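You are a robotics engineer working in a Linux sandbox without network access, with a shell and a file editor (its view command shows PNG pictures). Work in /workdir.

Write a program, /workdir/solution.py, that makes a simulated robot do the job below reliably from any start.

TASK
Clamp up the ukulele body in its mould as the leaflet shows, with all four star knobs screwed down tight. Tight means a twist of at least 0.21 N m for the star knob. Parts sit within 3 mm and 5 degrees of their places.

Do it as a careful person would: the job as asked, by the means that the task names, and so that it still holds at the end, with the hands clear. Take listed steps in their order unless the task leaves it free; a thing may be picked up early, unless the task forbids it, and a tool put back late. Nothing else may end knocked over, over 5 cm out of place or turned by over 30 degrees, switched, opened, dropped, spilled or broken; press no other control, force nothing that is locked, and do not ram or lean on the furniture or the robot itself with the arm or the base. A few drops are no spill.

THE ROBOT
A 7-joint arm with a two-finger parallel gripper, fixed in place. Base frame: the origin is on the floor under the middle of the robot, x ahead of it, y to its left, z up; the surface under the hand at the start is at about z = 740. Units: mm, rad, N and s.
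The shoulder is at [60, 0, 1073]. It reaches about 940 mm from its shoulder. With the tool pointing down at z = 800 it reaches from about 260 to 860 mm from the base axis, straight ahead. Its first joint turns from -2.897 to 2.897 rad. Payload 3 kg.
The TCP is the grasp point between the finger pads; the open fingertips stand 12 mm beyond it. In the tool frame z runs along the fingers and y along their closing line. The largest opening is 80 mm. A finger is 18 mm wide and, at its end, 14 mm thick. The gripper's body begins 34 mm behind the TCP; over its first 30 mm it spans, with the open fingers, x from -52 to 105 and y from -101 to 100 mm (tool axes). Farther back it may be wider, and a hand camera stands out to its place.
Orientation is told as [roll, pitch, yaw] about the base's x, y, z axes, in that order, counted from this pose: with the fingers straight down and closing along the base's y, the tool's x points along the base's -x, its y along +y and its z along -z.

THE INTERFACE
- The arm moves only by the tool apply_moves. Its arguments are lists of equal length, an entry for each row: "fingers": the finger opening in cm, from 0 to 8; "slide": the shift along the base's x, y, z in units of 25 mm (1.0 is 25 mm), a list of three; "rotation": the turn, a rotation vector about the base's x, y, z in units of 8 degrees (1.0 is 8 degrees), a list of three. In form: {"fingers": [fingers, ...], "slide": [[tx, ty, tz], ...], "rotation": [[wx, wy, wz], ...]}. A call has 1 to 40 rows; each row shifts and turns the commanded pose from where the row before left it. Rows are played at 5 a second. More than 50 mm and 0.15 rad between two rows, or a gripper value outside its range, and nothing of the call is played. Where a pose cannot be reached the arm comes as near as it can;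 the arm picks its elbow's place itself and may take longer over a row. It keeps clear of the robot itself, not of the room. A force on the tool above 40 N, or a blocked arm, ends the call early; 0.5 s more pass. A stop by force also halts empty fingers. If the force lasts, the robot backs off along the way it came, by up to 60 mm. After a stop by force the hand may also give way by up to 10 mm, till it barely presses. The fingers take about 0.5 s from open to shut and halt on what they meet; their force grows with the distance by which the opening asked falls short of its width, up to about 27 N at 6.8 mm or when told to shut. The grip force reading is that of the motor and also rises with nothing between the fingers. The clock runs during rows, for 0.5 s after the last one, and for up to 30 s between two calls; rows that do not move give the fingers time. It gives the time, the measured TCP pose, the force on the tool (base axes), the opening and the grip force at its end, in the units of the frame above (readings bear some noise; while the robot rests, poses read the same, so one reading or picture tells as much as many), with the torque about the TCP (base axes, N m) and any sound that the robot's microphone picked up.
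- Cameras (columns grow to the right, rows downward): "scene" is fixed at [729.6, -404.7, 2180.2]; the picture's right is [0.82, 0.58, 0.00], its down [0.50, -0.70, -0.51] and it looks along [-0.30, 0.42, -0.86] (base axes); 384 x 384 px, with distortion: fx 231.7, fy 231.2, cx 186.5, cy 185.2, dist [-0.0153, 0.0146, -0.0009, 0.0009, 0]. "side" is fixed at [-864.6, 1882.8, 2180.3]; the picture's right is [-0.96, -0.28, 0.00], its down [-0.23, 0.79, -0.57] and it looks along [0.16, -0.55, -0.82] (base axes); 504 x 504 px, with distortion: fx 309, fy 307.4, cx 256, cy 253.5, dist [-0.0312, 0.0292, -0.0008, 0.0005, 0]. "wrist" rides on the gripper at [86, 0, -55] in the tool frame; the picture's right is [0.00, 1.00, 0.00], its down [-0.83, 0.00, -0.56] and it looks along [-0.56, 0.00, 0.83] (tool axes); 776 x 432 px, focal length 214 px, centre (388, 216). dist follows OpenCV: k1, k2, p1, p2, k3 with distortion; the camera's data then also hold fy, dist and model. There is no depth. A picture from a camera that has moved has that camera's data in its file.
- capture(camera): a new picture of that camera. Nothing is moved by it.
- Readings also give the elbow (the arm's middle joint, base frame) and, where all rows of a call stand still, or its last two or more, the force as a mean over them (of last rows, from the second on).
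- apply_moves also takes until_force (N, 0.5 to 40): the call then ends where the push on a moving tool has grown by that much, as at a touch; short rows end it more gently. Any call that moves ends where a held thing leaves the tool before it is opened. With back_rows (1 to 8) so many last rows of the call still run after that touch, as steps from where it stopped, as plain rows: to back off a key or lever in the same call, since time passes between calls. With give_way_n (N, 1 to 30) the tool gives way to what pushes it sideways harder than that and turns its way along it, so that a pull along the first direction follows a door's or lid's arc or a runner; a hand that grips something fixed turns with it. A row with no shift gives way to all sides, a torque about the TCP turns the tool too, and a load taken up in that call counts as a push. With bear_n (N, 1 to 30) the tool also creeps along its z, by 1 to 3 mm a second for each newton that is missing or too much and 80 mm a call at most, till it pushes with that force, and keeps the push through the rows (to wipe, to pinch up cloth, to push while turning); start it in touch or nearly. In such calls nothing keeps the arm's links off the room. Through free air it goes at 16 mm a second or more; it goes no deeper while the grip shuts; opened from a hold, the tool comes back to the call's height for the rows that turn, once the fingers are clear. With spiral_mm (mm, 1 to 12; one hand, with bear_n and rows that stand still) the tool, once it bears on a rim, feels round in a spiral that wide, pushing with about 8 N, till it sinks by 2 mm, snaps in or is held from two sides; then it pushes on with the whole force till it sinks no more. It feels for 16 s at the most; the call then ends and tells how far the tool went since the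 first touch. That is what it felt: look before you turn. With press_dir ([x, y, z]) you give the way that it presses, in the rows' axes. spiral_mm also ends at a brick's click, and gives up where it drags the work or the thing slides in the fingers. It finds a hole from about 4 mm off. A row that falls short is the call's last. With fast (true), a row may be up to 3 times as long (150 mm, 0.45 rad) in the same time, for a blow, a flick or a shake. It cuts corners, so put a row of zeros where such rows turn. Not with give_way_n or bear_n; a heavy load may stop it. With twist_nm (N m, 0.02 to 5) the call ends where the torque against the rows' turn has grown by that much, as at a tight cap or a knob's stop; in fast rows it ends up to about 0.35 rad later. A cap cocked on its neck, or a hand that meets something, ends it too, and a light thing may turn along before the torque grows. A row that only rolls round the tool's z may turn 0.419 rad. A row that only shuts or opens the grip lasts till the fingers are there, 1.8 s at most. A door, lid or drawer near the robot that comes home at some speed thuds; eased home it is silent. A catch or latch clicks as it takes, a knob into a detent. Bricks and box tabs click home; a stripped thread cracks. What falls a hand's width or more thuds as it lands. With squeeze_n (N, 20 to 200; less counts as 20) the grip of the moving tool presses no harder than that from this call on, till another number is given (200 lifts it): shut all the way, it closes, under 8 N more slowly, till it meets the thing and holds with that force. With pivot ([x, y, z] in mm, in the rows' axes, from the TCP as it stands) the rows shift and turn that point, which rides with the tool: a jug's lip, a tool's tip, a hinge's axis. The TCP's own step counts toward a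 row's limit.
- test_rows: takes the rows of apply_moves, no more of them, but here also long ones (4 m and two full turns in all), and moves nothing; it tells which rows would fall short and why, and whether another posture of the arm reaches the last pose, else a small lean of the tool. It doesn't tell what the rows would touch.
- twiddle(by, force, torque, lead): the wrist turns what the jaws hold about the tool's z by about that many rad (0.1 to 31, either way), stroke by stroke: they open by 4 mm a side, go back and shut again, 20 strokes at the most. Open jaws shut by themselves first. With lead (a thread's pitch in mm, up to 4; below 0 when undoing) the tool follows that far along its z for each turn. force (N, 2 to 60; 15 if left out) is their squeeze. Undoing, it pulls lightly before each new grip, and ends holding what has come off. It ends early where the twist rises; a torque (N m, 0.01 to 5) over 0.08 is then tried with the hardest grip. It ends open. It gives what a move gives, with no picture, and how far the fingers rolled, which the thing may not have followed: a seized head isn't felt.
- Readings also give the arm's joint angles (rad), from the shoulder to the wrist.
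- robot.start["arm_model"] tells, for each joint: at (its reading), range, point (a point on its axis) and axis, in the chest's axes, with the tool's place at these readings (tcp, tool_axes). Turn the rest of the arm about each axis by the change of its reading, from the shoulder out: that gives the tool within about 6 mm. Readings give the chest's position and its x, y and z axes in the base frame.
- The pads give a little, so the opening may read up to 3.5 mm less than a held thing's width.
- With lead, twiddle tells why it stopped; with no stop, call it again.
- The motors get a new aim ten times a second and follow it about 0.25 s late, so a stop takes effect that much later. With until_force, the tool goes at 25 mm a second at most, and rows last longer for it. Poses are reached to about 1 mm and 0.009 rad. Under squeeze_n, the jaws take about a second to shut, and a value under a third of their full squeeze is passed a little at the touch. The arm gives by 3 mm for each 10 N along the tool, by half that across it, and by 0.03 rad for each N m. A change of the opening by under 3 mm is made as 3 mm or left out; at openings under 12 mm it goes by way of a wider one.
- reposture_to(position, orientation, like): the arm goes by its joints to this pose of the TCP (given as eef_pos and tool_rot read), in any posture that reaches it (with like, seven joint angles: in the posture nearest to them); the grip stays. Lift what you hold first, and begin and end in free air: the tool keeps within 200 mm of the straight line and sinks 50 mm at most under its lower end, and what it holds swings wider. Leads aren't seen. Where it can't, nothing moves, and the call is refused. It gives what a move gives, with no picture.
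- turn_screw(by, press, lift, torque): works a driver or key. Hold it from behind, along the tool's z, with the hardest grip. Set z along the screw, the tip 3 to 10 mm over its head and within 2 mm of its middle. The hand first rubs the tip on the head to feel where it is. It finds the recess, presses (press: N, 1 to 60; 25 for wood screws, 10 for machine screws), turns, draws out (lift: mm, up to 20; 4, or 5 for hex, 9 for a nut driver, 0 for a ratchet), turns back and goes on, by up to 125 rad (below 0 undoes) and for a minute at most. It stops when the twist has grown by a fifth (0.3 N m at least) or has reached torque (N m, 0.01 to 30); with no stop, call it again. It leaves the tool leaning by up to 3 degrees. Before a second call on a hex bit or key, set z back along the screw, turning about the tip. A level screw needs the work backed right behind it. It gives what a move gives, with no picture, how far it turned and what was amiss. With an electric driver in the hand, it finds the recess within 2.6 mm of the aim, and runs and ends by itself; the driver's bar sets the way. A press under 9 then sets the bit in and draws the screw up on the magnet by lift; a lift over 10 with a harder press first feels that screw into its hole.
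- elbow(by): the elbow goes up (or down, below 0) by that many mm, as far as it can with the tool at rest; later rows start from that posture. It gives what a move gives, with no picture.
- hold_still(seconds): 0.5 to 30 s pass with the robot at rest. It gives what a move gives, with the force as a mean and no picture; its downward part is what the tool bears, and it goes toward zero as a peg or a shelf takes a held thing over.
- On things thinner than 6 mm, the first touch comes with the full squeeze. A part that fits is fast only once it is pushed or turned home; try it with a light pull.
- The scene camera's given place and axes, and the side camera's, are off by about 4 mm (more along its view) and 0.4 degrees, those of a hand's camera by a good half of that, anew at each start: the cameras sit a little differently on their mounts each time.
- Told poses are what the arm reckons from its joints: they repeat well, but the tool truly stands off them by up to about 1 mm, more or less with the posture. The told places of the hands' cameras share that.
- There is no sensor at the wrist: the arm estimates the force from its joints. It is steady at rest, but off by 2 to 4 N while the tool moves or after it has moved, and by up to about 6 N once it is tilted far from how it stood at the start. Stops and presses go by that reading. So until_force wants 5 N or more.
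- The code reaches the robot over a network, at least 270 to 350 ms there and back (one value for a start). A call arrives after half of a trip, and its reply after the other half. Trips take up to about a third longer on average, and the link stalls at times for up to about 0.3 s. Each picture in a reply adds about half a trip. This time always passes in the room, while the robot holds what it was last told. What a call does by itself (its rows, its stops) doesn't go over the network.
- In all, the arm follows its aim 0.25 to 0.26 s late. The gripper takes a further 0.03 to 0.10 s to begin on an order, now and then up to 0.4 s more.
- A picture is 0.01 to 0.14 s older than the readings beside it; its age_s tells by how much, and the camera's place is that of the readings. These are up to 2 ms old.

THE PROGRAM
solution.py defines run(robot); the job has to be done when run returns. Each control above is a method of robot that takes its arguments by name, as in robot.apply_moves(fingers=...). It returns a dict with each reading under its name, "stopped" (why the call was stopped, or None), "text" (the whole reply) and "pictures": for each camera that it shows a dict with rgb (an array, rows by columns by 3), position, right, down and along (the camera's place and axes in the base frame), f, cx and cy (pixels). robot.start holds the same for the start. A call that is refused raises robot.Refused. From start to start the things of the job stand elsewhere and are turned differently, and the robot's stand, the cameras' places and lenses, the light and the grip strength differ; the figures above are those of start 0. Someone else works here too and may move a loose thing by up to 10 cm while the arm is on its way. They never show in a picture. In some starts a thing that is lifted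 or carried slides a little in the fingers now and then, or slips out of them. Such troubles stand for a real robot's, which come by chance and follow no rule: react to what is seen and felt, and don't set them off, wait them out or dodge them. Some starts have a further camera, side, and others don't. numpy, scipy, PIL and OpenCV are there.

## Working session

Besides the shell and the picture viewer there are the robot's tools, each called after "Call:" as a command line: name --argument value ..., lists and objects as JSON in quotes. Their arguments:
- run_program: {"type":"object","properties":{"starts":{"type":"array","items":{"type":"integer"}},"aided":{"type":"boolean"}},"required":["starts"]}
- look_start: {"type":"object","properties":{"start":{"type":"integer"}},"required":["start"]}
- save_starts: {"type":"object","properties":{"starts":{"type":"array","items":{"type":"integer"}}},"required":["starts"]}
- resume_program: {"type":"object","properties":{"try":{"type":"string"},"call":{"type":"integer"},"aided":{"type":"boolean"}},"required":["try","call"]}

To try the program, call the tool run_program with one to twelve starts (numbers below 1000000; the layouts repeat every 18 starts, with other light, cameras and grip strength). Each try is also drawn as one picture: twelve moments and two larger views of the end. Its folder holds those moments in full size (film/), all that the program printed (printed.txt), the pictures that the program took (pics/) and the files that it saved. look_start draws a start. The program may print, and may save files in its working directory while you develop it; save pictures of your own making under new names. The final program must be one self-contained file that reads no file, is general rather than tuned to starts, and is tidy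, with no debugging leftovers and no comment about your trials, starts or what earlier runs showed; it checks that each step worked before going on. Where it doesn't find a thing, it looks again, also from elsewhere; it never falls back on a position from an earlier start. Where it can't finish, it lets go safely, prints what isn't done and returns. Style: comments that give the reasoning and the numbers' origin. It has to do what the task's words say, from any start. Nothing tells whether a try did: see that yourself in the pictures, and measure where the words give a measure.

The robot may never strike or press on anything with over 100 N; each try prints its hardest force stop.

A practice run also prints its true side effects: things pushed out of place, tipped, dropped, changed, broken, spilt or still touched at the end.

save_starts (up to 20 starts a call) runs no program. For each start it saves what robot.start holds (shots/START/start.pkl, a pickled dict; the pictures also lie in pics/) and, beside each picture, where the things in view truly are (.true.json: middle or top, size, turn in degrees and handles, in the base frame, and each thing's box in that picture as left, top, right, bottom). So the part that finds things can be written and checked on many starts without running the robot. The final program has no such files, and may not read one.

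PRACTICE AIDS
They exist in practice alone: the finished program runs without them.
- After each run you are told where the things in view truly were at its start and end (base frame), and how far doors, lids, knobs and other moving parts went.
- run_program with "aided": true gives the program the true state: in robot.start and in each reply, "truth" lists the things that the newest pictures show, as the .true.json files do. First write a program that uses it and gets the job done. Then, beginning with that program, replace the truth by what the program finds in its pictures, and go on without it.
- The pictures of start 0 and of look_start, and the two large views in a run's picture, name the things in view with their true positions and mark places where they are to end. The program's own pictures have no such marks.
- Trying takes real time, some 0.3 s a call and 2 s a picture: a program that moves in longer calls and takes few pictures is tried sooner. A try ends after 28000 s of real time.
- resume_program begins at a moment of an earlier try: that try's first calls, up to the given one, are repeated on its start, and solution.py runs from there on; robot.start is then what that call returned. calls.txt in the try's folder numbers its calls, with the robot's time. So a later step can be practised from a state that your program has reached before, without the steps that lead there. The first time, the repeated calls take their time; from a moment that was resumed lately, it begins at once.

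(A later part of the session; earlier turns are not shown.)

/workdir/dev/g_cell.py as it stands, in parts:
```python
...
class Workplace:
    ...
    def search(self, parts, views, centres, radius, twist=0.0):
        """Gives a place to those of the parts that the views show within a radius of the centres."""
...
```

Call:
run_program --starts '[234,236,237,238,242,245,246,247,248,250,251,241]' --aided true

```text
start 234: the program ran to its end; ended at 2951 s after 1484 calls; force stops 0; side effects: none; picture: runs/057_start234/film.png
truly, at the start (base frame, mm): bent side middle [427.0, -322.0, 778.0], turned 180.0 degrees; bent side middle [427.0, -208.0, 778.0], turned 180.0 degrees; neck block middle [712.0, -249.0, 751.0], turned -167.0 degrees; tail block middle [705.0, -140.0, 747.0], turned -85.0 degrees; waist spreader middle [692.0, -382.0, 749.0], turned -101.0 degrees; medium brace middle [575.0, -408.0, 766.0], turned -90.0 degrees; short brace middle [575.0, -325.0, 766.0], turned 0.0 degrees; long brace middle [395.0, -408.0, 766.0], turned -90.0 degrees; soundboard middle [460.0, 288.0, 768.0], turned 0.0 degrees; clamp bar middle [585.0, 20.0, 787.0], turned 0.0 degrees; clamp bar middle [637.0, 20.0, 787.0], turned 0.0 degrees; thick washer middle [370.0, 402.0, 764.0], turned -90.0 degrees; thick washer middle [440.0, 402.0, 764.0], turned -90.0 degrees; thick washer middle [510.0, 402.0, 764.0], turned -90.0 degrees; thick washer middle [580.0, 402.0, 764.0], turned -90.0 degrees; star knob middle [292.0, 440.0, 762.0], turned 130.0 degrees
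truly, at the end (base frame, mm): bent side middle [470.0, 20.0, 787.0], turned -90.0 degrees; bent side middle [385.0, 20.0, 787.0], turned -90.0 degrees; neck block middle [427.0, -81.0, 787.0], turned 90.0 degrees; tail block middle [428.0, 124.0, 787.0], turned -90.0 degrees; waist spreader middle [428.0, -7.0, 774.0], turned 90.0 degrees; medium brace middle [427.0, -60.0, 806.0], turned -90.0 degrees; short brace middle [427.0, 11.0, 806.0], turned -90.0 degrees; long brace middle [428.0, 74.0, 806.0], turned -90.0 degrees; soundboard middle [427.0, 20.0, 813.0], turned -90.0 degrees; clamp bar middle [428.0, 76.0, 822.0], turned -90.0 degrees; clamp bar middle [428.0, -54.0, 822.0], turned -90.0 degrees; thick washer middle [529.0, -54.0, 832.0], turned -180.0 degrees; star knob middle [531.0, 76.0, 843.0], turned -14.0 degrees; star knob middle [324.0, -54.0, 843.0], turned 41.0 degrees; star knob middle [530.0, -54.0, 843.0], turned 180.0 degrees; star knob middle [325.0, 76.0, 843.0], turned -168.0 degrees
Trying again: the bent side isn't where it was.
done

start 236: the program ran to its end; ended at 2123 s after 1189 calls; force stops 0; side effects: none; picture: runs/057_start236/film.png
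truly, at the start (base frame, mm): bent side middle [671.0, 74.0, 778.0], turned -135.0 degrees; bent side middle [590.0, 155.0, 778.0], turned -135.0 degrees; neck block middle [720.0, 284.0, 778.0], turned -101.0 degrees; tail block middle [829.0, 294.0, 765.0], turned 146.0 degrees; waist spreader middle [882.0, 234.0, 749.0], turned 31.0 degrees; medium brace middle [837.0, 118.0, 766.0], turned -45.0 degrees; long brace middle [709.0, -9.0, 766.0], turned -45.0 degrees; soundboard middle [263.0, 529.0, 768.0], turned 45.0 degrees; clamp bar middle [541.0, 428.0, 787.0], turned 45.0 degrees; clamp bar middle [578.0, 465.0, 787.0], turned 45.0 degrees; thick washer middle [119.0, 546.0, 764.0], turned -45.0 degrees; thick washer middle [168.0, 595.0, 764.0], turned -45.0 degrees; thick washer middle [218.0, 645.0, 764.0], turned -45.0 degrees; thick washer middle [267.0, 694.0, 764.0], turned -45.0 degrees; star knob middle [86.0, 520.0, 762.0], turned 158.0 degrees; star knob middle [127.0, 612.0, 762.0], turned 60.0 degrees
truly, at the end (base frame, mm): bent side middle [461.0, 346.0, 787.0], turned -45.0 degrees; bent side middle [401.0, 287.0, 787.0], turned -45.0 degrees; neck block middle [502.0, 245.0, 787.0], turned -45.0 degrees; tail block middle [357.0, 390.0, 787.0], turned -44.0 degrees; waist spreader middle [450.0, 298.0, 774.0], turned -45.0 degrees; long brace middle [392.0, 355.0, 806.0], turned -45.0 degrees; soundboard middle [431.0, 316.0, 813.0], turned -45.0 degrees; clamp bar middle [391.0, 356.0, 822.0], turned -45.0 degrees; clamp bar middle [483.0, 265.0, 822.0], turned -45.0 degrees; thick washer middle [463.0, 429.0, 832.0], turned 156.0 degrees; thick washer middle [319.0, 283.0, 832.0], turned 151.0 degrees; thick washer middle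 [555.0, 337.0, 832.0], turned -46.0 degrees; star knob middle [410.0, 191.0, 843.0], turned 35.0 degrees; star knob middle [556.0, 337.0, 843.0], turned -89.0 degrees; star knob middle [318.0, 283.0, 843.0], turned -54.0 degrees; star knob middle [464.0, 429.0, 843.0], turned 48.0 degrees
truly, parts that move: care kit box right side turns from 90 (shut) to 0 (open) degrees: 0 at the start, 0 to 0 on the way, 0 at the end
Trying again: the waist spreader isn't where it was.
done

start 237: the program ran to its end; ended at 2479 s after 1323 calls; force stops 0; side effects: none; picture: runs/057_start237/film.png
truly, at the start (base frame, mm): bent side middle [427.0, -272.0, 778.0], turned -180.0 degrees; bent side middle [427.0, -157.0, 778.0], turned -180.0 degrees; neck block middle [619.0, -172.0, 778.0], turned 18.0 degrees; tail block middle [707.0, -181.0, 747.0], turned 43.0 degrees; waist spreader middle [656.0, -278.0, 765.0], turned -34.0 degrees; medium brace middle [575.0, -358.0, 766.0], turned -90.0 degrees; short brace middle [575.0, -275.0, 766.0], turned 0.0 degrees; long brace middle [395.0, -358.0, 766.0], turned -90.0 degrees; soundboard middle [460.0, 338.0, 768.0], turned 0.0 degrees; clamp bar middle [585.0, 70.0, 787.0], turned 0.0 degrees; clamp bar middle [637.0, 70.0, 787.0], turned 0.0 degrees; thick washer middle [370.0, 452.0, 764.0], turned -90.0 degrees; thick washer middle [440.0, 452.0, 764.0], turned -90.0 degrees; thick washer middle [510.0, 452.0, 764.0], turned -90.0 degrees; thick washer middle [580.0, 452.0, 764.0], turned -90.0 degrees; star knob middle [277.0, 375.0, 752.0], turned 76.0 degrees
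truly, at the end (base frame, mm): bent side middle [469.0, 71.0, 787.0], turned -89.0 degrees; bent side middle [384.0, 70.0, 787.0], turned -90.0 degrees; neck block middle [428.0, -30.0, 787.0], turned 91.0 degrees; tail block middle [426.0, 174.0, 787.0], turned -89.0 degrees; waist spreader middle [427.0, 43.0, 774.0], turned -90.0 degrees; medium brace middle [427.0, -10.0, 806.0], turned -90.0 degrees; short brace middle [427.0, 62.0, 806.0], turned -90.0 degrees; long brace middle [426.0, 125.0, 806.0], turned -90.0 degrees; soundboard middle [426.0, 70.0, 813.0], turned -90.0 degrees; clamp bar middle [426.0, 125.0, 822.0], turned -90.0 degrees; clamp bar middle [427.0, -3.0, 822.0], turned -90.0 degrees; thick washer middle [529.0, 127.0, 832.0], turned 159.0 degrees; thick washer middle [529.0, -3.0, 832.0], turned -180.0 degrees; thick washer middle [324.0, -4.0, 832.0], turned -107.0 degrees; star knob middle [324.0, -4.0, 843.0], turned -60.0 degrees; star knob middle [529.0, 126.0, 843.0], turned 175.0 degrees
done

start 238: the program ran to its end; ended at 2699 s after 1234 calls; force stops 1, the hardest at 40 N; side effects: mould top is still touched; picture: runs/057_start238/film.png
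truly, at the start (base frame, mm): bent side middle [577.0, -322.0, 778.0], turned -180.0 degrees; bent side middle [577.0, -208.0, 778.0], turned -180.0 degrees; neck block middle [839.0, -258.0, 765.0], turned -161.0 degrees; tail block middle [831.0, -329.0, 765.0], turned 160.0 degrees; waist spreader middle [776.0, -295.0, 765.0], turned 11.0 degrees; medium brace middle [725.0, -408.0, 766.0], turned -90.0 degrees; short brace middle [725.0, -325.0, 766.0], turned 0.0 degrees; long brace middle [545.0, -408.0, 766.0], turned -90.0 degrees; soundboard middle [610.0, 288.0, 768.0], turned 0.0 degrees; clamp bar middle [735.0, 20.0, 787.0], turned 0.0 degrees; clamp bar middle [787.0, 20.0, 787.0], turned 0.0 degrees; thick washer middle [520.0, 402.0, 764.0], turned -90.0 degrees; thick washer middle [590.0, 402.0, 764.0], turned -90.0 degrees; thick washer middle [660.0, 402.0, 764.0], turned -90.0 degrees; thick washer middle [730.0, 402.0, 764.0], turned -90.0 degrees; star knob middle [506.0, 450.0, 762.0], turned -84.0 degrees
truly, at the end (base frame, mm): bent side middle [619.0, 25.0, 787.0], turned -91.0 degrees; bent side middle [535.0, 27.0, 787.0], turned -91.0 degrees; neck block middle [576.0, -74.0, 787.0], turned -91.0 degrees; tail block middle [578.0, 130.0, 787.0], turned 89.0 degrees; waist spreader middle [577.0, 0.0, 774.0], turned -91.0 degrees; short brace middle [576.0, 18.0, 806.0], turned -91.0 degrees; long brace middle [577.0, 81.0, 806.0], turned -91.0 degrees; soundboard middle [579.0, 19.0, 825.0], turned -90.0 degrees; clamp bar middle [735.0, 20.0, 787.0], turned 0.0 degrees; clamp bar middle [787.0, 20.0, 787.0], turned 0.0 degrees; star knob middle [506.0, 450.0, 762.0], turned -84.0 degrees; star knob middle [829.0, 442.0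, 752.0], turned -128.0 degrees; star knob middle [454.0, 423.0, 762.0], turned -31.0 degrees; star knob middle [701.0, 499.0, 749.0], turned -73.0 degrees; body mould middle [577.0, 26.0, 800.0], turned -91.0 degrees; mould workboard middle [625.0, 20.0, 759.0], turned -90.0 degrees
Trying again: the soundboard doesn't go in.
Trying again: a part slipped from the fingers.
Trying again: the soundboard is gone from the fingers.
Trying again: the soundboard doesn't go in.
Trying again: the soundboard has slid too far in the fingers.
Trying again: the soundboard has slid too far in the fingers.
Trying again: a part slipped from the fingers.
Trying again: the soundboard doesn't go in.
Trying again: the soundboard doesn't go in.
Trying again: a part slipped from the fingers.
Trying again: the soundboard doesn't go in.
Trying again: a part slipped from the fingers.
Trying again: the soundboard doesn't go in.
Trying again: a part slipped from the fingers.
Trying again: the soundboard doesn't go in.
Trying again: the soundboard has slid too far in the fingers.
Trying again: the soundboard doesn't go in.
Trying again: the soundboard doesn't go in.
Trying again: a part slipped from the fingers.
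Trying again: the soundboard doesn't go in.
main
    w.work(); print('done')
    ~~~~~~^^
  File "solution.py", line 2228, in work
    self.install(part)
    ~~~~~~~~~~~~^^^^^^
  File "solution.py", line 2087, in install
    raise Stuck(f"the {part.name} can't be got into its seat")
<run_path>.Stuck: the soundboard can't be got into its seat

start 242: the program ran to its end; ended at 2767 s after 1410 calls; force stops 0; side effects: none; picture: runs/057_start242/film.png
truly, at the start (base frame, mm): bent side middle [427.0, -272.0, 778.0], turned 180.0 degrees; bent side middle [427.0, -158.0, 778.0], turned 180.0 degrees; neck block middle [620.0, -155.0, 778.0], turned -72.0 degrees; tail block middle [655.0, -90.0, 778.0], turned -61.0 degrees; waist spreader middle [693.0, -350.0, 760.0], turned 120.0 degrees; medium brace middle [575.0, -358.0, 766.0], turned -90.0 degrees; short brace middle [575.0, -275.0, 766.0], turned 0.0 degrees; long brace middle [395.0, -358.0, 766.0], turned -90.0 degrees; soundboard middle [460.0, 338.0, 768.0], turned 0.0 degrees; clamp bar middle [585.0, 70.0, 787.0], turned 0.0 degrees; clamp bar middle [637.0, 70.0, 787.0], turned 0.0 degrees; thick washer middle [370.0, 452.0, 764.0], turned -90.0 degrees; thick washer middle [440.0, 452.0, 764.0], turned -90.0 degrees; thick washer middle [510.0, 452.0, 764.0], turned -90.0 degrees; thick washer middle [580.0, 452.0, 764.0], turned -90.0 degrees; star knob middle [376.0, 578.0, 749.0], turned -120.0 degrees
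truly, at the end (base frame, mm): bent side middle [470.0, 70.0, 787.0], turned -90.0 degrees; bent side middle [385.0, 70.0, 787.0], turned -90.0 degrees; neck block middle [428.0, -30.0, 787.0], turned -91.0 degrees; tail block middle [428.0, 174.0, 787.0], turned -90.0 degrees; waist spreader middle [428.0, 44.0, 774.0], turned 89.0 degrees; soundboard middle [428.0, 70.0, 813.0], turned -90.0 degrees; clamp bar middle [429.0, 127.0, 822.0], turned -90.0 degrees; clamp bar middle [428.0, -4.0, 822.0], turned -90.0 degrees; thick washer middle [530.0, 126.0, 831.0], turned -158.0 degrees; thick washer middle [325.0, 127.0, 831.0], turned -177.0 degrees; thick washer middle [530.0, -5.0, 831.0], turned -158.0 degrees; star knob middle [325.0, 126.0, 842.0], turned 86.0 degrees; star knob middle [531.0, 125.0, 842.0], turned -80.0 degrees; star knob middle [324.0, -4.0, 842.0], turned 122.0 degrees; star knob middle [530.0, -5.0, 842.0], turned 66.0 degrees; body mould middle [428.0, 70.0, 800.0], turned -90.0 degrees
truly, parts that move: care kit box right side turns from 90 (shut) to 0 (open) degrees: 0 at the start, 0 to 0 on the way, 0 at the end
done

start 245: the program ran to its end; ended at 2398 s after 1296 calls; force stops 0; side effects: none; picture: runs/057_start245/film.png
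truly, at the start (base frame, mm): bent side middle [636.0, 109.0, 778.0], turned -135.0 degrees; bent side middle [555.0, 190.0, 778.0], turned -135.0 degrees; neck block middle [760.0, 394.0, 764.0], turned 144.0 degrees; tail block middle [810.0, 242.0, 778.0], turned -8.0 degrees; waist spreader middle [672.0, 394.0, 765.0], turned -120.0 degrees; medium brace middle [801.0, 153.0, 766.0], turned -45.0 degrees; short brace middle [742.0, 212.0, 766.0], turned 45.0 degrees; long brace middle [674.0, 26.0, 766.0], turned -45.0 degrees; soundboard middle [228.0, 564.0, 768.0], turned 45.0 degrees; clamp bar middle [506.0, 463.0, 787.0], turned 45.0 degrees; clamp bar middle [542.0, 500.0, 787.0], turned 45.0 degrees; thick washer middle [83.0, 581.0, 764.0], turned -45.0 degrees; thick washer middle [133.0, 631.0, 764.0], turned -45.0 degrees; thick washer middle [182.0, 680.0, 764.0], turned -45.0 degrees; thick washer middle [232.0, 730.0, 764.0], turned -45.0 degrees; star knob middle [6.0, 550.0, 762.0], turned 48.0 degrees
truly, at the end (base frame, mm): bent side middle [425.0, 383.0, 787.0], turned -45.0 degrees; bent side middle [365.0, 323.0, 787.0], turned -45.0 degrees; tail block middle [322.0, 426.0, 787.0], turned 135.0 degrees; waist spreader middle [414.0, 334.0, 774.0], turned 135.0 degrees; soundboard middle [396.0, 353.0, 813.0], turned -45.0 degrees; clamp bar middle [357.0, 393.0, 822.0], turned -45.0 degrees; clamp bar middle [449.0, 300.0, 822.0], turned -45.0 degrees; thick washer middle [428.0, 465.0, 831.0], turned -66.0 degrees; thick washer middle [282.0, 320.0, 831.0], turned -57.0 degrees; star knob middle [521.0, 373.0, 842.0], turned 174.0 degrees; star knob middle [283.0, 320.0, 842.0], turned -105.0 degrees; star knob middle [374.0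, 227.0, 842.0], turned 107.0 degrees; star knob middle [429.0, 465.0, 842.0], turned -95.0 degrees; body mould middle [395.0, 353.0, 800.0], turned -45.0 degrees; mould workboard middle [428.0, 386.0, 759.0], turned -45.0 degrees
done

start 246: the program ran to its end; ended at 2594 s after 1329 calls; force stops 0; side effects: none; picture: runs/057_start246/film.png
truly, at the start (base frame, mm): bent side middle [427.0, -372.0, 778.0], turned -180.0 degrees; bent side middle [427.0, -257.0, 778.0], turned -180.0 degrees; neck block middle [590.0, -294.0, 778.0], turned -102.0 degrees; tail block middle [680.0, -428.0, 765.0], turned -90.0 degrees; waist spreader middle [658.0, -340.0, 765.0], turned 27.0 degrees; medium brace middle [575.0, -458.0, 766.0], turned -90.0 degrees; short brace middle [575.0, -375.0, 766.0], turned 0.0 degrees; long brace middle [395.0, -458.0, 766.0], turned -90.0 degrees; soundboard middle [460.0, 238.0, 768.0], turned 0.0 degrees; clamp bar middle [585.0, -30.0, 787.0], turned 0.0 degrees; clamp bar middle [637.0, -30.0, 787.0], turned 0.0 degrees; thick washer middle [370.0, 352.0, 764.0], turned -90.0 degrees; thick washer middle [440.0, 352.0, 764.0], turned -90.0 degrees; thick washer middle [510.0, 352.0, 764.0], turned -90.0 degrees; thick washer middle [580.0, 352.0, 764.0], turned -90.0 degrees; star knob middle [291.0, 448.0, 749.0], turned -75.0 degrees
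truly, at the end (base frame, mm): bent side middle [471.0, -30.0, 787.0], turned -90.0 degrees; bent side middle [386.0, -30.0, 787.0], turned -90.0 degrees; neck block middle [428.0, -130.0, 787.0], turned -90.0 degrees; waist spreader middle [428.0, -57.0, 774.0], turned 90.0 degrees; long brace middle [428.0, 25.0, 806.0], turned -90.0 degrees; soundboard middle [428.0, -30.0, 813.0], turned -90.0 degrees; clamp bar middle [429.0, 26.0, 822.0], turned -90.0 degrees; clamp bar middle [429.0, -104.0, 822.0], turned -90.0 degrees; thick washer middle [326.0, 27.0, 832.0], turned -119.0 degrees; thick washer middle [530.0, -104.0, 832.0], turned 135.0 degrees; star knob middle [531.0, 26.0, 843.0], turned 96.0 degrees; star knob middle [325.0, -103.0, 843.0], turned 68.0 degrees; star knob middle [531.0, -104.0, 843.0], turned 145.0 degrees; star knob middle [325.0, 27.0, 843.0], turned 60.0 degrees; body mould middle [428.0, -30.0, 800.0], turned -90.0 degrees; mould workboard middle [475.0, -30.0, 759.0], turned -90.0 degrees
Trying again: a part slipped from the fingers.
done

start 247: the program ran to its end; ended at 2318 s after 1255 calls; force stops 0; side effects: none; picture: runs/057_start247/film.png
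truly, at the start (base frame, mm): bent side middle [627.0, -322.0, 778.0], turned -180.0 degrees; bent side middle [627.0, -207.0, 778.0], turned -180.0 degrees; neck block middle [785.0, -226.0, 778.0], turned -68.0 degrees; tail block middle [850.0, -128.0, 778.0], turned 120.0 degrees; waist spreader middle [894.0, -299.0, 749.0], turned -99.0 degrees; short brace middle [775.0, -325.0, 766.0], turned 0.0 degrees; long brace middle [595.0, -408.0, 766.0], turned -90.0 degrees; soundboard middle [660.0, 288.0, 768.0], turned 0.0 degrees; clamp bar middle [785.0, 20.0, 787.0], turned 0.0 degrees; clamp bar middle [837.0, 20.0, 787.0], turned 0.0 degrees; thick washer middle [570.0, 402.0, 764.0], turned -90.0 degrees; thick washer middle [640.0, 402.0, 764.0], turned -90.0 degrees; thick washer middle [710.0, 402.0, 764.0], turned -90.0 degrees; thick washer middle [780.0, 402.0, 764.0], turned -90.0 degrees; star knob middle [489.0, 502.0, 749.0], turned -85.0 degrees; star knob middle [474.0, 478.0, 755.0], turned -112.0 degrees
truly, at the end (base frame, mm): bent side middle [670.0, 20.0, 787.0], turned -90.0 degrees; bent side middle [585.0, 21.0, 787.0], turned -91.0 degrees; neck block middle [627.0, -80.0, 787.0], turned -90.0 degrees; tail block middle [628.0, 125.0, 787.0], turned -91.0 degrees; waist spreader middle [628.0, -6.0, 774.0], turned -91.0 degrees; long brace middle [628.0, 75.0, 806.0], turned -91.0 degrees; soundboard middle [628.0, 20.0, 813.0], turned -91.0 degrees; clamp bar middle [629.0, 76.0, 822.0], turned -90.0 degrees; clamp bar middle [628.0, -54.0, 822.0], turned -91.0 degrees; thick washer middle [732.0, 76.0, 832.0], turned -110.0 degrees; thick washer middle [526.0, 76.0, 832.0], turned -112.0 degrees; thick washer middle [730.0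, -56.0, 832.0], turned -127.0 degrees; star knob middle [525.0, 77.0, 843.0], turned -167.0 degrees; star knob middle [524.0, -53.0, 843.0], turned 45.0 degrees; star knob middle [731.0, 75.0, 843.0], turned 94.0 degrees; star knob middle [730.0, -55.0, 843.0], turned -23.0 degrees
truly, parts that move: care kit box right side turns from 90 (shut) to 0 (open) degrees: 0 at the start, 0 to 0 on the way, 0 at the end
done

start 248: the program ran to its end; ended at 3494 s after 1890 calls; force stops 0; side effects: none; picture: runs/057_start248/film.png
truly, at the start (base frame, mm): bent side middle [527.0, -272.0, 778.0], turned -180.0 degrees; bent side middle [527.0, -157.0, 778.0], turned -180.0 degrees; neck block middle [680.0, -115.0, 778.0], turned -67.0 degrees; tail block middle [800.0, -242.0, 747.0], turned 174.0 degrees; waist spreader middle [720.0, -275.0, 765.0], turned 0.0 degrees; medium brace middle [675.0, -358.0, 766.0], turned -90.0 degrees; short brace middle [675.0, -275.0, 766.0], turned 0.0 degrees; long brace middle [495.0, -358.0, 766.0], turned -90.0 degrees; soundboard middle [560.0, 338.0, 768.0], turned 0.0 degrees; clamp bar middle [685.0, 70.0, 787.0], turned 0.0 degrees; clamp bar middle [737.0, 70.0, 787.0], turned 0.0 degrees; thick washer middle [470.0, 452.0, 764.0], turned -90.0 degrees; thick washer middle [540.0, 452.0, 764.0], turned -90.0 degrees; thick washer middle [610.0, 452.0, 764.0], turned -90.0 degrees; thick washer middle [680.0, 452.0, 764.0], turned -90.0 degrees; star knob middle [410.0, 546.0, 749.0], turned -141.0 degrees
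truly, at the end (base frame, mm): bent side middle [572.0, 70.0, 787.0], turned -90.0 degrees; bent side middle [487.0, 70.0, 787.0], turned -90.0 degrees; neck block middle [529.0, -31.0, 787.0], turned -90.0 degrees; tail block middle [530.0, 174.0, 787.0], turned -90.0 degrees; waist spreader middle [530.0, 43.0, 774.0], turned -90.0 degrees; medium brace middle [529.0, -10.0, 806.0], turned -90.0 degrees; short brace middle [529.0, 62.0, 806.0], turned -90.0 degrees; long brace middle [529.0, 124.0, 806.0], turned -90.0 degrees; soundboard middle [530.0, 69.0, 813.0], turned -90.0 degrees; clamp bar middle [530.0, 125.0, 822.0], turned -90.0 degrees; clamp bar middle [529.0, -4.0, 822.0], turned -90.0 degrees; thick washer middle [426.0, 126.0, 831.0], turned -158.0 degrees; star knob middle [426.0, -4.0, 842.0], turned -77.0 degrees; star knob middle [427.0, 126.0, 842.0], turned 84.0 degrees; star knob middle [632.0, -5.0, 842.0], turned 36.0 degrees; star knob middle [633.0, 125.0, 842.0], turned 175.0 degrees
Trying again: a part slipped from the fingers.
Trying again: the clamp bar doesn't go in.
Trying again: the clamp bar doesn't go in.
Trying again: the clamp bar doesn't go in.
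Trying again: the clamp bar doesn't go in.
Trying again: the clamp bar doesn't go in.
Trying again: the clamp bar doesn't go in.
Trying again: the clamp bar doesn't go in.
Trying again: the clamp bar doesn't go in.
Trying again: the clamp bar doesn't go in.
Trying again: the clamp bar doesn't go in.
Trying again: a part slipped from the fingers.
done

start 250: the program ran to its end; ended at 2078 s after 1125 calls; force stops 1, the hardest at 40 N; side effects: none; picture: runs/057_start250/film.png
truly, at the start (base frame, mm): bent side middle [477.0, -272.0, 778.0], turned -180.0 degrees; bent side middle [477.0, -158.0, 778.0], turned -180.0 degrees; neck block middle [637.0, -133.0, 778.0], turned 67.0 degrees; tail block middle [732.0, -325.0, 765.0], turned 101.0 degrees; waist spreader middle [707.0, -122.0, 765.0], turned 155.0 degrees; medium brace middle [625.0, -358.0, 766.0], turned -90.0 degrees; short brace middle [625.0, -275.0, 766.0], turned 0.0 degrees; long brace middle [445.0, -358.0, 766.0], turned -90.0 degrees; soundboard middle [510.0, 338.0, 768.0], turned 0.0 degrees; clamp bar middle [635.0, 70.0, 787.0], turned 0.0 degrees; clamp bar middle [687.0, 70.0, 787.0], turned 0.0 degrees; thick washer middle [420.0, 452.0, 764.0], turned -90.0 degrees; thick washer middle [490.0, 452.0, 764.0], turned -90.0 degrees; thick washer middle [560.0, 452.0, 764.0], turned -90.0 degrees; thick washer middle [630.0, 452.0, 764.0], turned -90.0 degrees; star knob middle [347.0, 459.0, 762.0], turned 61.0 degrees
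truly, at the end (base frame, mm): bent side middle [521.0, 69.0, 787.0], turned -90.0 degrees; bent side middle [436.0, 69.0, 787.0], turned -90.0 degrees; neck block middle [478.0, -31.0, 787.0], turned 91.0 degrees; tail block middle [479.0, 174.0, 787.0], turned 90.0 degrees; waist spreader middle [478.0, 43.0, 774.0], turned 89.0 degrees; long brace middle [479.0, 124.0, 806.0], turned -91.0 degrees; soundboard middle [478.0, 69.0, 813.0], turned -90.0 degrees; clamp bar middle [480.0, 126.0, 822.0], turned -91.0 degrees; clamp bar middle [477.0, -4.0, 822.0], turned -90.0 degrees; thick washer middle [582.0, 125.0, 832.0], turned 97.0 degrees; thick washer middle [376.0, 127.0, 832.0], turned 95.0 degrees; thick washer middle [580.0, -5.0, 832.0], turned 113.0 degrees; star knob middle [376.0, 126.0, 843.0], turned -32.0 degrees; star knob middle [375.0, -4.0, 843.0], turned 117.0 degrees; star knob middle [582.0, 125.0, 843.0], turned 173.0 degrees; star knob middle [581.0, -5.0, 843.0], turned 31.0 degrees
truly, parts that move: care kit box right lid wing turns from 90 (shut) to 0 (open) degrees: 0 at the start, 0 to 0 on the way, 0 at the end; care kit box right side turns from 90 (shut) to 0 (open) degrees: 0 at the start, 0 to 0 on the way, 0 at the end
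done

start 251: the program ran to its end; ended at 3293 s after 1770 calls; force stops 1, the hardest at 40 N; side effects: none; picture: runs/057_start251/film.png
truly, at the start (base frame, mm): bent side middle [477.0, -222.0, 778.0], turned -180.0 degrees; bent side middle [477.0, -107.0, 778.0], turned -180.0 degrees; neck block middle [741.0, -261.0, 765.0], turned -102.0 degrees; tail block middle [741.0, -154.0, 765.0], turned 143.0 degrees; waist spreader middle [658.0, -85.0, 765.0], turned -177.0 degrees; medium brace middle [625.0, -308.0, 766.0], turned -90.0 degrees; short brace middle [625.0, -225.0, 766.0], turned 0.0 degrees; long brace middle [445.0, -308.0, 766.0], turned -90.0 degrees; soundboard middle [510.0, 388.0, 768.0], turned 0.0 degrees; clamp bar middle [635.0, 120.0, 787.0], turned 0.0 degrees; clamp bar middle [687.0, 120.0, 787.0], turned 0.0 degrees; thick washer middle [420.0, 502.0, 764.0], turned -90.0 degrees; thick washer middle [490.0, 502.0, 764.0], turned -90.0 degrees; thick washer middle [560.0, 502.0, 764.0], turned -90.0 degrees; thick washer middle [630.0, 502.0, 764.0], turned -90.0 degrees; star knob middle [473.0, 591.0, 753.0], turned -12.0 degrees
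truly, at the end (base frame, mm): bent side middle [520.0, 119.0, 787.0], turned -90.0 degrees; bent side middle [435.0, 120.0, 787.0], turned -90.0 degrees; neck block middle [477.0, 19.0, 787.0], turned -90.0 degrees; tail block middle [478.0, 224.0, 787.0], turned -91.0 degrees; waist spreader middle [478.0, 93.0, 774.0], turned 90.0 degrees; medium brace middle [478.0, 39.0, 806.0], turned -90.0 degrees; short brace middle [477.0, 112.0, 806.0], turned -90.0 degrees; long brace middle [477.0, 175.0, 806.0], turned -90.0 degrees; soundboard middle [478.0, 120.0, 813.0], turned -90.0 degrees; clamp bar middle [478.0, 175.0, 822.0], turned -90.0 degrees; clamp bar middle [478.0, 45.0, 822.0], turned -90.0 degrees; thick washer middle [376.0, 176.0, 832.0], turned -24.0 degrees; star knob middle [375.0, 46.0, 843.0], turned 148.0 degrees; star knob middle [581.0, 45.0, 843.0], turned 89.0 degrees; star knob middle [581.0, 175.0, 843.0], turned 86.0 degrees; star knob middle [375.0, 176.0, 843.0], turned -166.0 degrees
Trying again: a part slipped from the fingers.
Trying again: the fingers didn't get hold of the washer.
Trying again: the washer doesn't go in.
Trying again: the washer doesn't go in.
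Trying again: the star knob doesn't go in.
Trying again: the star knob doesn't go in.
Trying again: the star knob doesn't go in.
Trying again: the star knob doesn't go in.
Trying again: the arm didn't get where it was sent.
Trying again: the star knob doesn't go in.
Trying again: the star knob doesn't go in.
Trying again: the star knob isn't where it was.
done

start 241: the program ran to its end; ended at 2271 s after 1224 calls; force stops 0; side effects: none; picture: runs/057_start241/film.png
truly, at the start (base frame, mm): bent side middle [565.0, 109.0, 778.0], turned -135.0 degrees; bent side middle [484.0, 190.0, 778.0], turned -135.0 degrees; neck block middle [723.0, 336.0, 751.0], turned -116.0 degrees; tail block middle [763.0, 308.0, 747.0], turned -125.0 degrees; waist spreader middle [704.0, 244.0, 765.0], turned 45.0 degrees; medium brace middle [730.0, 153.0, 766.0], turned -45.0 degrees; short brace middle [672.0, 212.0, 766.0], turned 45.0 degrees; long brace middle [603.0, 26.0, 766.0], turned -45.0 degrees; soundboard middle [157.0, 564.0, 768.0], turned 45.0 degrees; clamp bar middle [435.0, 463.0, 787.0], turned 45.0 degrees; clamp bar middle [472.0, 500.0, 787.0], turned 45.0 degrees; star knob middle [-43.0, 609.0, 762.0], turned -10.0 degrees; star knob middle [2.0, 641.0, 762.0], turned -45.0 degrees; star knob middle [23.0, 693.0, 762.0], turned -62.0 degrees; star knob middle [136.0, 782.0, 762.0], turned 20.0 degrees; body mould middle [324.0, 352.0, 800.0], turned -45.0 degrees
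truly, at the end (base frame, mm): bent side middle [354.0, 383.0, 787.0], turned -45.0 degrees; bent side middle [294.0, 323.0, 787.0], turned -45.0 degrees; neck block middle [395.0, 282.0, 787.0], turned 135.0 degrees; tail block middle [250.0, 426.0, 787.0], turned -44.0 degrees; waist spreader middle [343.0, 334.0, 774.0], turned -45.0 degrees; medium brace middle [381.0, 297.0, 806.0], turned -45.0 degrees; short brace middle [330.0, 348.0, 806.0], turned -45.0 degrees; long brace middle [285.0, 392.0, 806.0], turned -45.0 degrees; soundboard middle [324.0, 353.0, 813.0], turned -45.0 degrees; clamp bar middle [284.0, 393.0, 822.0], turned -45.0 degrees; clamp bar middle [377.0, 301.0, 822.0], turned -45.0 degrees; thick washer middle [357.0, 465.0, 831.0], turned -112.0 degrees; thick washer middle [212.0, 320.0, 831.0], turned -112.0 degrees; star knob middle [358.0, 465.0, 842.0], turned 86.0 degrees; star knob middle [212.0, 319.0, 842.0], turned 141.0 degrees; star knob middle [304.0, 227.0, 842.0], turned 56.0 degrees
done
```

```bash
cd /workdir && python3 - <<'P'
import glob,json,re
for r in sorted(glob.glob('runs/057_*')):
    for line in open(r+'/log.txt'):
        if 'MEASURE' in line:
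            m=re.search(r'MEASURE (\d) (-?1) (\S+) (.*)',line); rows=json.loads(m.group(4))
            y0=next((x[4] for x in rows if x[4] is not None),None); s=int(m.group(2))
            tq=[x[2]-x[1] for x in rows]
            turn=[None if x[4] is None or y0 is None else -s*((x[4]-y0+180)%360-180) for x in rows]
            k=next((i for i,t in enumerate(turn) if t is not None and t>=2),None)
            print(r[-3:],m.group(1),'cw ' if s>0 else 'ccw','max %.2f'%max(tq),'max abs %.2f'%max(x[2] for x in rows),'moves at',k,'turned',turn[-1],'open',rows[-1][3], ' '.join('%.2f'%t for t in tq[:8]))
P
```

```text
234 0 cw  max 0.45 max abs 0.47 moves at 3 turned 8.0 open 26.9 0.10 0.16 0.35 0.25 0.32 0.26 0.25 0.38
234 1 ccw max 0.24 max abs 0.27 moves at None turned 0.0 open 25.8 0.12 0.24 -0.18 -0.01 0.09 -0.10 -0.07 0.06
234 2 ccw max 0.46 max abs 0.30 moves at 3 turned 13.0 open 25.8 -0.14 -0.12 -0.04 0.01 0.29 0.22 0.16 0.12
234 3 cw  max 0.61 max abs 0.64 moves at 3 turned 8.0 open 26.9 0.05 0.48 0.09 0.39 0.54 0.12 0.61 0.55
236 0 cw  max 0.41 max abs 0.40 moves at None turned -152.0 open 27.6 0.13 0.03 0.16 0.31 0.31 0.32 0.38 0.26
236 1 ccw max 0.42 max abs 0.35 moves at 2 turned 14.0 open 25.8 -0.11 0.07 0.22 0.06 0.11 0.38 0.42 0.11
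236 2 ccw max 0.19 max abs 0.23 moves at 2 turned 15.0 open 26.1 0.19 -0.01 -0.09 0.03 0.07 0.14 0.06 0.17
236 3 cw  max 0.39 max abs 0.37 moves at 2 turned 10.0 open 27.0 0.26 0.14 0.27 0.23 0.35 0.25 0.13 0.13
237 0 cw  max 0.33 max abs 0.43 moves at 2 turned 13.0 open 25.8 -0.18 -0.16 -0.01 -0.11 0.26 0.23 0.30 0.02
237 1 ccw max 0.30 max abs 0.24 moves at None turned 0.0 open 25.8 0.22 0.13 0.08 0.30 0.18 0.16 0.20 -0.06
237 2 ccw max 0.76 max abs 0.57 moves at 3 turned 114.0 open 26.0 -0.09 0.34 0.63 0.76 0.71 0.38 0.47 0.49
237 3 cw  max 0.72 max abs 0.85 moves at None turned 1.0 open 28.3 0.21 0.28 0.66 0.72 0.52 0.47 0.42 0.50
241 0 cw  max 0.46 max abs 0.49 moves at 2 turned 14.0 open 25.8 0.03 0.03 0.22 0.10 0.46 0.27 0.11 0.08
241 1 ccw max 0.15 max abs 0.02 moves at 2 turned 14.0 open 25.8 0.15 -0.06 0.10 0.14 0.11 0.15 0.03 -0.04
241 2 ccw max 0.29 max abs 0.16 moves at None turned 0.0 open 25.8 -0.06 0.01 0.06 0.08 0.08 0.29 -0.25 0.10
241 3 cw  max 0.23 max abs 0.37 moves at 2 turned 14.0 open 25.8 0.01 0.09 0.16 0.02 0.13 0.18 0.13 0.23
242 0 cw  max 0.32 max abs 0.09 moves at 2 turned 14.0 open 25.9 -0.08 0.11 0.07 0.22 0.23 0.29 0.11 0.19
242 1 ccw max 0.36 max abs 0.55 moves at 2 turned 15.0 open 25.9 0.05 -0.10 -0.05 0.14 0.02 0.16 0.10 0.14
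242 2 ccw max 0.16 max abs 0.24 moves at 2 turned 14.0 open 25.9 -0.11 0.07 0.12 0.16 0.02 0.14 0.08 -0.02
242 3 cw  max 0.27 max abs 0.11 moves at 2 turned 14.0 open 25.9 -0.24 -0.27 0.04 -0.13 -0.13 -0.04 0.07 0.14
245 0 cw  max 0.46 max abs 0.34 moves at 2 turned 119.0 open 26.1 -0.17 0.07 0.03 0.29 0.17 0.25 0.21 0.46
245 1 ccw max 0.36 max abs 0.22 moves at 2 turned 14.0 open 26.0 -0.30 -0.20 -0.03 -0.16 -0.09 -0.01 0.03 0.15
245 2 ccw max 0.45 max abs 0.28 moves at 1 turned 15.0 open 26.0 0.31 0.27 0.41 0.34 0.45 0.34 0.29 0.17
245 3 cw  max 0.35 max abs 0.33 moves at 2 turned 14.0 open 25.9 0.04 0.12 0.06 -0.01 0.18 0.06 0.27 0.35
246 0 cw  max 0.54 max abs 0.48 moves at 3 turned 8.0 open 27.0 -0.02 0.44 0.46 0.54 0.44 0.37 0.48 0.48
246 1 ccw max 0.17 max abs 0.24 moves at 2 turned 15.0 open 25.9 0.13 -0.13 0.08 -0.01 0.17 -0.10 0.11 0.14
246 2 ccw max 0.16 max abs 0.15 moves at 10 turned 49.0 open 25.6 -0.03 -0.12 0.00 0.00 -0.01 0.04 -0.03 -0.01
246 3 cw  max 0.46 max abs 0.36 moves at 2 turned 14.0 open 25.9 0.29 0.15 0.09 -0.09 0.28 0.26 0.07 0.41
247 0 cw  max 0.91 max abs 0.80 moves at None turned 1.0 open 28.0 0.20 0.51 0.83 0.91 0.78 0.69 0.57 0.70
247 1 ccw max 0.47 max abs 0.45 moves at 3 turned 14.0 open 25.6 0.09 -0.02 0.03 0.30 0.36 0.04 0.22 0.08
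247 2 ccw max 0.21 max abs 0.12 moves at 2 turned 14.0 open 25.6 -0.05 0.00 -0.26 0.01 0.09 -0.10 0.09 0.02
247 3 cw  max 0.50 max abs 0.54 moves at 3 turned 11.0 open 26.4 0.08 0.18 0.16 0.27 0.25 0.41 0.50 0.41
248 0 cw  max 0.37 max abs 0.33 moves at None turned -48.0 open 28.3 -0.07 0.19 0.37 0.31 0.19 0.15 0.29 0.06
248 1 ccw max 0.13 max abs 0.18 moves at 2 turned 15.0 open 25.9 0.00 0.06 0.01 0.10 0.11 0.13 0.07 0.11
248 2 ccw max 0.25 max abs 0.22 moves at 2 turned 105.0 open 25.9 0.03 0.16 0.11 0.25 0.11 0.08 -0.09 0.21
248 3 cw  max 0.32 max abs 0.34 moves at 3 turned 8.0 open 26.9 0.14 0.08 0.14 0.32 0.19 0.30 0.16 0.14
250 0 cw  max 0.66 max abs 0.62 moves at 4 turned 5.0 open 27.5 0.23 0.16 0.64 0.60 0.49 0.53 0.66 0.47
250 1 ccw max 0.22 max abs 0.22 moves at 2 turned 15.0 open 25.8 0.10 -0.04 0.06 0.20 0.22 -0.07 -0.22 -0.02
250 2 ccw max 0.24 max abs 0.30 moves at 2 turned 14.0 open 25.8 0.04 0.24 -0.09 0.07 -0.02 -0.09 0.11 0.13
250 3 cw  max 0.60 max abs 0.53 moves at 3 turned 7.0 open 27.3 0.23 0.30 0.47 0.40 0.59 0.55 0.55 0.58
251 0 cw  max 0.47 max abs 0.44 moves at None turned -0.0 open 25.9 0.08 0.38 0.47 0.34 0.32 0.45 0.36 0.33
251 1 ccw max 0.25 max abs 0.32 moves at None turned 0.0 open 25.5 0.22 0.10 0.25 0.16 0.06 0.15 0.10 0.07
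251 2 ccw max 0.09 max abs 0.12 moves at 1 turned 15.0 open 25.5 -0.15 0.04 0.05 0.09 -0.04 0.07 -0.03 0.08
251 3 cw  max 0.62 max abs 0.63 moves at 2 turned 13.0 open 25.9 -0.07 0.06 -0.06 0.20 0.29 0.13 0.28 0.53
```

```bash
cd /workdir && grep -n "== \|STOP\|TROUBLE" runs/057_start238/log.txt | cut -c1-200 | head -24
```

```text
24:[22 c76 381s] == bent side 0.89 0.9 [-0.24  0.13 -0.32  0.01 -0.11  0.05] [-0.2   0.1  -0.52  0.05 -0.27  0.08]
35:[26 c97 446s] == bent side 0.86 0.87 [ 0.14 -0.71 -0.14 -0.09 -0.   -0.31] [ 0.14 -0.67 -0.18 -0.25 -0.03 -0.25]
46:[30 c116 470s] == neck block 0.88 0.87 [ 0.01  0.08 -0.27 -0.01 -0.01  0.07] [-0.06  0.86 -0.94  0.04  0.09  0.24]
57:[34 c135 493s] == tail block 0.97 0.97 [-0.    0.12  0.16 -0.01  0.01 -0.12] [-0.1  -0.03  0.79  0.06  0.31 -0.29]
68:[38 c156 520s] == waist spreader 0.97 0.97 [-0.34  0.31 -0.27 -0.    0.03 -0.17] [-0.14  0.42 -0.5   0.5   0.02 -0.2 ]
76:[41 c171 541s]    STOP apply_moves stopped in row 2: the force on the tool changed by as much as was asked; the commanded pose now lies on the row's line, as far along as the tool got [578.2, 74.4,
80:[42 c175 544s] == long brace 0.97 0.95 [-0.11 -0.4   0.04  0.    0.02  0.39] [-0.36 -0.39  2.27 -0.32  1.62  0.44]
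91:[46 c194 566s] == short brace 0.95 0.96 [-0.5  -0.54 -0.14  0.   -0.02 -0.21] [ 0.41 -0.55 -1.97  0.01 -1.43 -0.24]
97:[48 c206 583s]    STOP apply_moves stopped in row 2: the force on the tool changed by as much as was asked; the commanded pose now lies on the row's line, as far along as the tool got [544.3, -59.2
105:[51 c219 600s] == medium brace 0.97 0.93 [-0.05 -0.67 -0.03  0.   -0.01 -0.02] [ 0.71 -0.65  0.5  -0.   -1.61  0.03]
125:[60 c270 717s] TROUBLE the soundboard doesn't go in 35.3 [-37.5  -36.47 844.6 ] ts allow a turn about the tool's z of: [3.665, -2.967] | chest position: [0.0, 0.3, 1073.0] | chest axes: [[1.0, 0.0
126:[60 c272 721s]    STOP apply_moves stopped in row 3: the held thing left the tool; the commanded pose is now the measured one [556.5, 21.2, 886.6] [-1.5, -1.4, 0.3]
127:[60 c272 721s] TROUBLE a part slipped from the fingers 0.0 [-21.17   0.81 886.6 ] es: [[1.0, -0.0001, -0.0001], [0.0001, 1.0, 0.0], [0.0001, 0.0, 1.0]] | stopped in row 3: the held thing left the 
145:[70 c319 834s] TROUBLE the soundboard is gone from the fingers 0.0 [ 36.8  -36.04 830.5 ] , 2.276, -0.356, 0.358, -1.529] | elbow: [255.9, -53.8, 1328.9] | chest position: [0.0, 0.1, 1073.0] | che
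169:[82 c379 975s] TROUBLE the soundboard doesn't go in 35.3 [ 37.5  -34.24 833.7 ] 9] | joints allow a turn about the tool's z of: [4.538, -2.618] | chest position: [0.0, 0.1, 1073.0] | chest axes: [
171:[83 c385 982s]    STOP apply_moves stopped in row 3: the force on the tool changed by as much as was asked; the commanded pose now lies on the row's line, as far along as the tool got [645.4, 325.
176:[85 c394 988s]    STOP apply_moves stopped in row 6: the force on the tool passed its limit at 40 N (the readings are from after the stop); the commanded pose is now the measured one [646.6, 253.1
184:[88 c410 1033s] TROUBLE the soundboard has slid too far in the fingers 35.0 [ -36.9   -33.47 1029.8 ] 's z of: [3.491, -2.269] | chest position: [0.0, 0.1, 1073.0] | chest axes: [[1.0, 0.0, 0.0], 
195:[93 c435 1073s] TROUBLE the soundboard has slid too far in the fingers 35.3 [ -37.5   -35.57 1032.9 ] 's z of: [4.189, -2.094] | chest position: [0.0, 0.1, 1073.0] | chest axes: [[1.0, 0.0, 0.0], 
216:[103 c492 1180s]    STOP apply_moves stopped in row 17: the held thing left the tool; the commanded pose is now the measured one [539.8, -14.9, 831.8] [-2.2, -1.3, -0.3]
217:[103 c492 1180s] TROUBLE a part slipped from the fingers 0.0 [-37.9  -35.27 831.8 ] .0, 1.0, 0.0], [0.0, 0.0, 1.0]] | stops so far: 1, the hardest at 40 N | stopped in row 17: the held thing left 
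241:[115 c552 1321s] TROUBLE the soundboard doesn't go in 35.0 [-35.8  -39.07 834.6 ] , -2.967] | chest position: [0.1, -0.1, 1073.0] | chest axes: [[1.0, 0.0, -0.0001], [0.0, 1.0, 0.0002], [0.0001, -
243:[116 c558 1331s]    STOP apply_moves stopped in row 3: the force on the tool changed by as much as was asked; the commanded pose now lies on the row's line, as far along as the tool got [645.9, 25
265:[126 c613 1422s] TROUBLE the soundboard doesn't go in 35.0 [-36.8  -34.47 834.5 ] 's z of: [4.189, -2.967] | chest position: [0.0, 0.1, 1073.0] | chest axes: [[1.0, 0.0, 0.0], [0.0, 1.0, 0.0], [0.
```

```bash
cd /workdir && grep -l twiddle dev/*.py runs/*/solution.py | head -20; grep -h "SOUND" runs/05*/log.txt | sed 's/.*SOUND//' | sort | uniq -c; grep -h -i "twiddle" runs/*/calls.txt | head -5; grep -n "PITCH\b\|^THREAD\|KNOB =" dev/c_*.py | head; grep -i -h "twist\|rolled" runs/0[0-2]*/printed.txt runs/0[0-2]*/log.txt 2>/dev/null | cut -c1-420 | head -12
```

```text
runs/013_start12/solution.py
runs/014_start12/solution.py
runs/014_start5/solution.py
runs/015_start12/solution.py
runs/016_start12/solution.py
runs/017_start12/solution.py
runs/017_start6/solution.py
runs/018_start15/solution.py
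runs/018_start6/solution.py
runs/019_start15/solution.py
runs/020_start15/solution.py
      5  heard: thud
452 898.2 s twiddle
453 958.9 s twiddle
454 1013.2 s twiddle
473 1108.0 s twiddle
474 1168.6 s twiddle
dev/c_parts.py:8:THREAD, PITCH = 5.7, 1.0      # a knob slips down its M6 stud to this height above its seat
dev/c_parts.py:72:KNOB = [Prism(circle(0, 0, 2, 36) * LOBES[:, None], -2, 9.5, holes=[circle(0, 0, 6.2, 12)]),
[104 c452 485s] t: 898.2 | eef_pos: [427.9, 464.8, 862.8] | tool_rot: [0.005, -0.01, -1.468] | force: [-1.5, 1.6, 0.2] | mean force: [-1.73, 1.59, 0.29] | torque: [-0.11, -0.12, 0.0] | opening: 40.8 | gripper_force: 0.0 | joint angles: [1.506, 0.527, -0.616, 2.04, 0.443, 0.712, 2.077] | elbow: [121.9, 212.9, 1312.1] | chest position: [-0.1, 0.3, 1073.0] | chest axes: [[1.0, 0.0, 0.0], [0.0, 1.0, 0.0], [0.0, 0.0, 1.0]
[104 c453 535s] t: 958.9 | eef_pos: [428.1, 463.8, 860.5] | tool_rot: [-0.012, 0.002, -1.479] | force: [0.0, 1.3, -1.2] | mean force: [-0.94, 1.32, -1.11] | torque: [-0.21, 0.16, 0.24] | opening: 40.8 | gripper_force: 0.0 | joint angles: [1.477, 0.524, -0.59, 2.039, 0.454, 0.716, 2.073] | elbow: [126.0, 211.9, 1311.9] | chest position: [-0.1, 0.3, 1073.0] | chest axes: [[1.0, 0.0, 0.0], [0.0, 1.0, 0.0], [0.0, 0.0, 1.
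[104 c454 585s] t: 1013.2 | eef_pos: [428.4, 464.5, 858.4] | tool_rot: [0.002, 0.017, -0.163] | force: [-1.0, 1.3, -0.4] | mean force: [-1.09, 1.27, -0.32] | torque: [-0.06, -0.06, -0.03] | opening: 40.5 | gripper_force: 0.1 | joint angles: [1.072, 0.449, -0.176, 2.053, 0.152, 0.658, 0.955] | elbow: [173.0, 178.0, 1322.0] | chest position: [-0.1, 0.3, 1073.0] | chest axes: [[1.0, 0.0, 0.0], [0.0, 1.0, 0.0], [0.0, 0.0
[108 c473 688s] t: 1108.0 | eef_pos: [282.8, 319.2, 860.6] | tool_rot: [-0.025, -0.014, -0.622] | force: [-2.5, 1.6, 0.5] | mean force: [-2.57, 1.57, 0.47] | torque: [-0.1, -0.28, 0.09] | opening: 41.1 | gripper_force: 0.1 | joint angles: [0.527, -0.014, 0.438, 2.747, -0.017, 0.431, 1.602] | elbow: [103.0, 66.1, 1390.1] | chest position: [-0.1, 0.3, 1073.0] | chest axes: [[1.0, 0.0, 0.0], [0.0, 1.0, 0.0], [0.0, 0.0, 
[108 c474 754s] t: 1168.6 | eef_pos: [282.7, 319.0, 860.4] | tool_rot: [-0.028, -0.004, -0.625] | force: [-2.5, 1.8, 0.0] | mean force: [-2.5, 1.68, 0.17] | torque: [-0.1, -0.19, 0.08] | opening: 41.1 | gripper_force: 0.2 | joint angles: [0.482, -0.012, 0.483, 2.745, 0.007, 0.433, 1.581] | elbow: [104.0, 65.9, 1390.0] | chest position: [-0.1, 0.3, 1073.0] | chest axes: [[1.0, 0.0, 0.0], [0.0, 1.0, 0.0], [0.0, 0.0, 1.
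[108 c475 814s] t: 1228.6 | eef_pos: [283.4, 319.2, 858.4] | tool_rot: [-0.037, 0.005, -0.626] | force: [0.2, 2.3, 1.0] | mean force: [-0.13, 2.35, 1.02] | torque: [-0.3, 0.07, 0.15] | opening: 41.1 | gripper_force: 0.0 | joint angles: [0.483, 0.0, 0.476, 2.738, 0.012, 0.44, 1.574] | elbow: [106.8, 67.9, 1389.1] | chest position: [-0.1, 0.3, 1073.0] | chest axes: [[1.0, 0.0, 0.0], [0.0, 1.0, 0.0], [0.0, 0.0, 1.0]] | 
[108 c476 870s] t: 1289.5 | eef_pos: [282.8, 319.5, 856.7] | tool_rot: [-0.033, 0.001, -0.632] | force: [-1.1, 1.1, -1.3] | mean force: [-0.97, 1.19, -0.98] | torque: [-0.08, -0.11, 0.21] | opening: 41.1 | gripper_force: 0.0 | joint angles: [0.487, 0.005, 0.473, 2.74, 0.002, 0.431, 1.59] | elbow: [109.0, 67.9, 1389.0] | chest position: [-0.1, 0.3, 1073.0] | chest axes: [[1.0, 0.0, 0.0], [0.0, 1.0, 0.0], [0.0, 0.0, 1.
[112 c496 940s] t: 1390.7 | eef_pos: [520.0, 372.4, 857.6] | tool_rot: [0.009, -0.016, -1.688] | force: [-1.6, 3.2, 0.1] | mean force: [-1.26, 2.82, 0.05] | torque: [-0.23, 0.02, 0.14] | opening: 41.1 | gripper_force: 0.1 | joint angles: [1.292, 0.539, -0.62, 2.042, 0.452, 0.703, 2.075] | elbow: [167.2, 198.0, 1310.1] | chest position: [-0.1, 0.3, 1073.0] | chest axes: [[1.0, 0.0, 0.0], [0.0, 1.0, 0.0], [0.0, 0.0, 1.
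[112 c497 995s] t: 1450.8 | eef_pos: [520.4, 372.2, 854.7] | tool_rot: [-0.01, -0.007, -1.705] | force: [-1.3, 1.8, -1.2] | mean force: [-0.91, 1.73, -0.79] | torque: [-0.13, -0.05, 0.05] | opening: 41.1 | gripper_force: 0.0 | joint angles: [1.274, 0.545, -0.607, 2.035, 0.473, 0.716, 2.07] | elbow: [170.0, 197.9, 1308.0] | chest position: [-0.1, 0.3, 1073.0] | chest axes: [[1.0, 0.0, 0.0], [0.0, 1.0, 0.0], [0.0, 0.0,
[112 c498 1057s] t: 1511.9 | eef_pos: [520.3, 372.4, 852.8] | tool_rot: [-0.016, 0.004, -1.717] | force: [-1.3, 2.5, 0.2] | mean force: [-0.87, 2.04, -0.01] | torque: [-0.4, -0.02, 0.19] | opening: 41.1 | gripper_force: 0.0 | joint angles: [1.262, 0.543, -0.595, 2.037, 0.485, 0.709, 2.072] | elbow: [172.1, 197.0, 1308.1] | chest position: [-0.1, 0.3, 1073.0] | chest axes: [[1.0, 0.0, 0.0], [0.0, 1.0, 0.0], [0.0, 0.0,
[112 c499 1079s] t: 1535.4 | eef_pos: [520.0, 372.3, 852.3] | tool_rot: [0.005, 0.023, 0.395] | force: [-1.6, 1.7, 0.2] | mean force: [-1.56, 1.74, 0.17] | torque: [-0.28, -0.21, 0.1] | opening: 40.5 | gripper_force: 0.0 | joint angles: [0.791, 0.457, -0.112, 2.047, 0.099, 0.66, 0.215] | elbow: [216.7, 144.9, 1319.9] | chest position: [-0.1, 0.3, 1073.0] | chest axes: [[1.0, 0.0, 0.0], [0.0, 1.0, 0.0], [0.0, 0.0, 1.0
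[118 c533 1185s] t: 1671.4 | eef_pos: [374.6, 226.8, 865.3] | tool_rot: [-0.002, -0.039, -0.963] | force: [0.5, 1.7, -1.4] | mean force: [0.5, 1.83, -1.48] | torque: [0.04, 0.08, 0.13] | opening: 45.9 | gripper_force: 0.0 | joint angles: [0.309, -0.037, 0.323, 2.765, -0.066, 0.415, 1.655] | elbow: [116.2, 44.9, 1391.8] | chest position: [-0.1, 0.3, 1073.0] | chest axes: [[1.0, 0.0, 0.0], [0.0, 1.0, 0.0], [0.0, 0.0, 1
```

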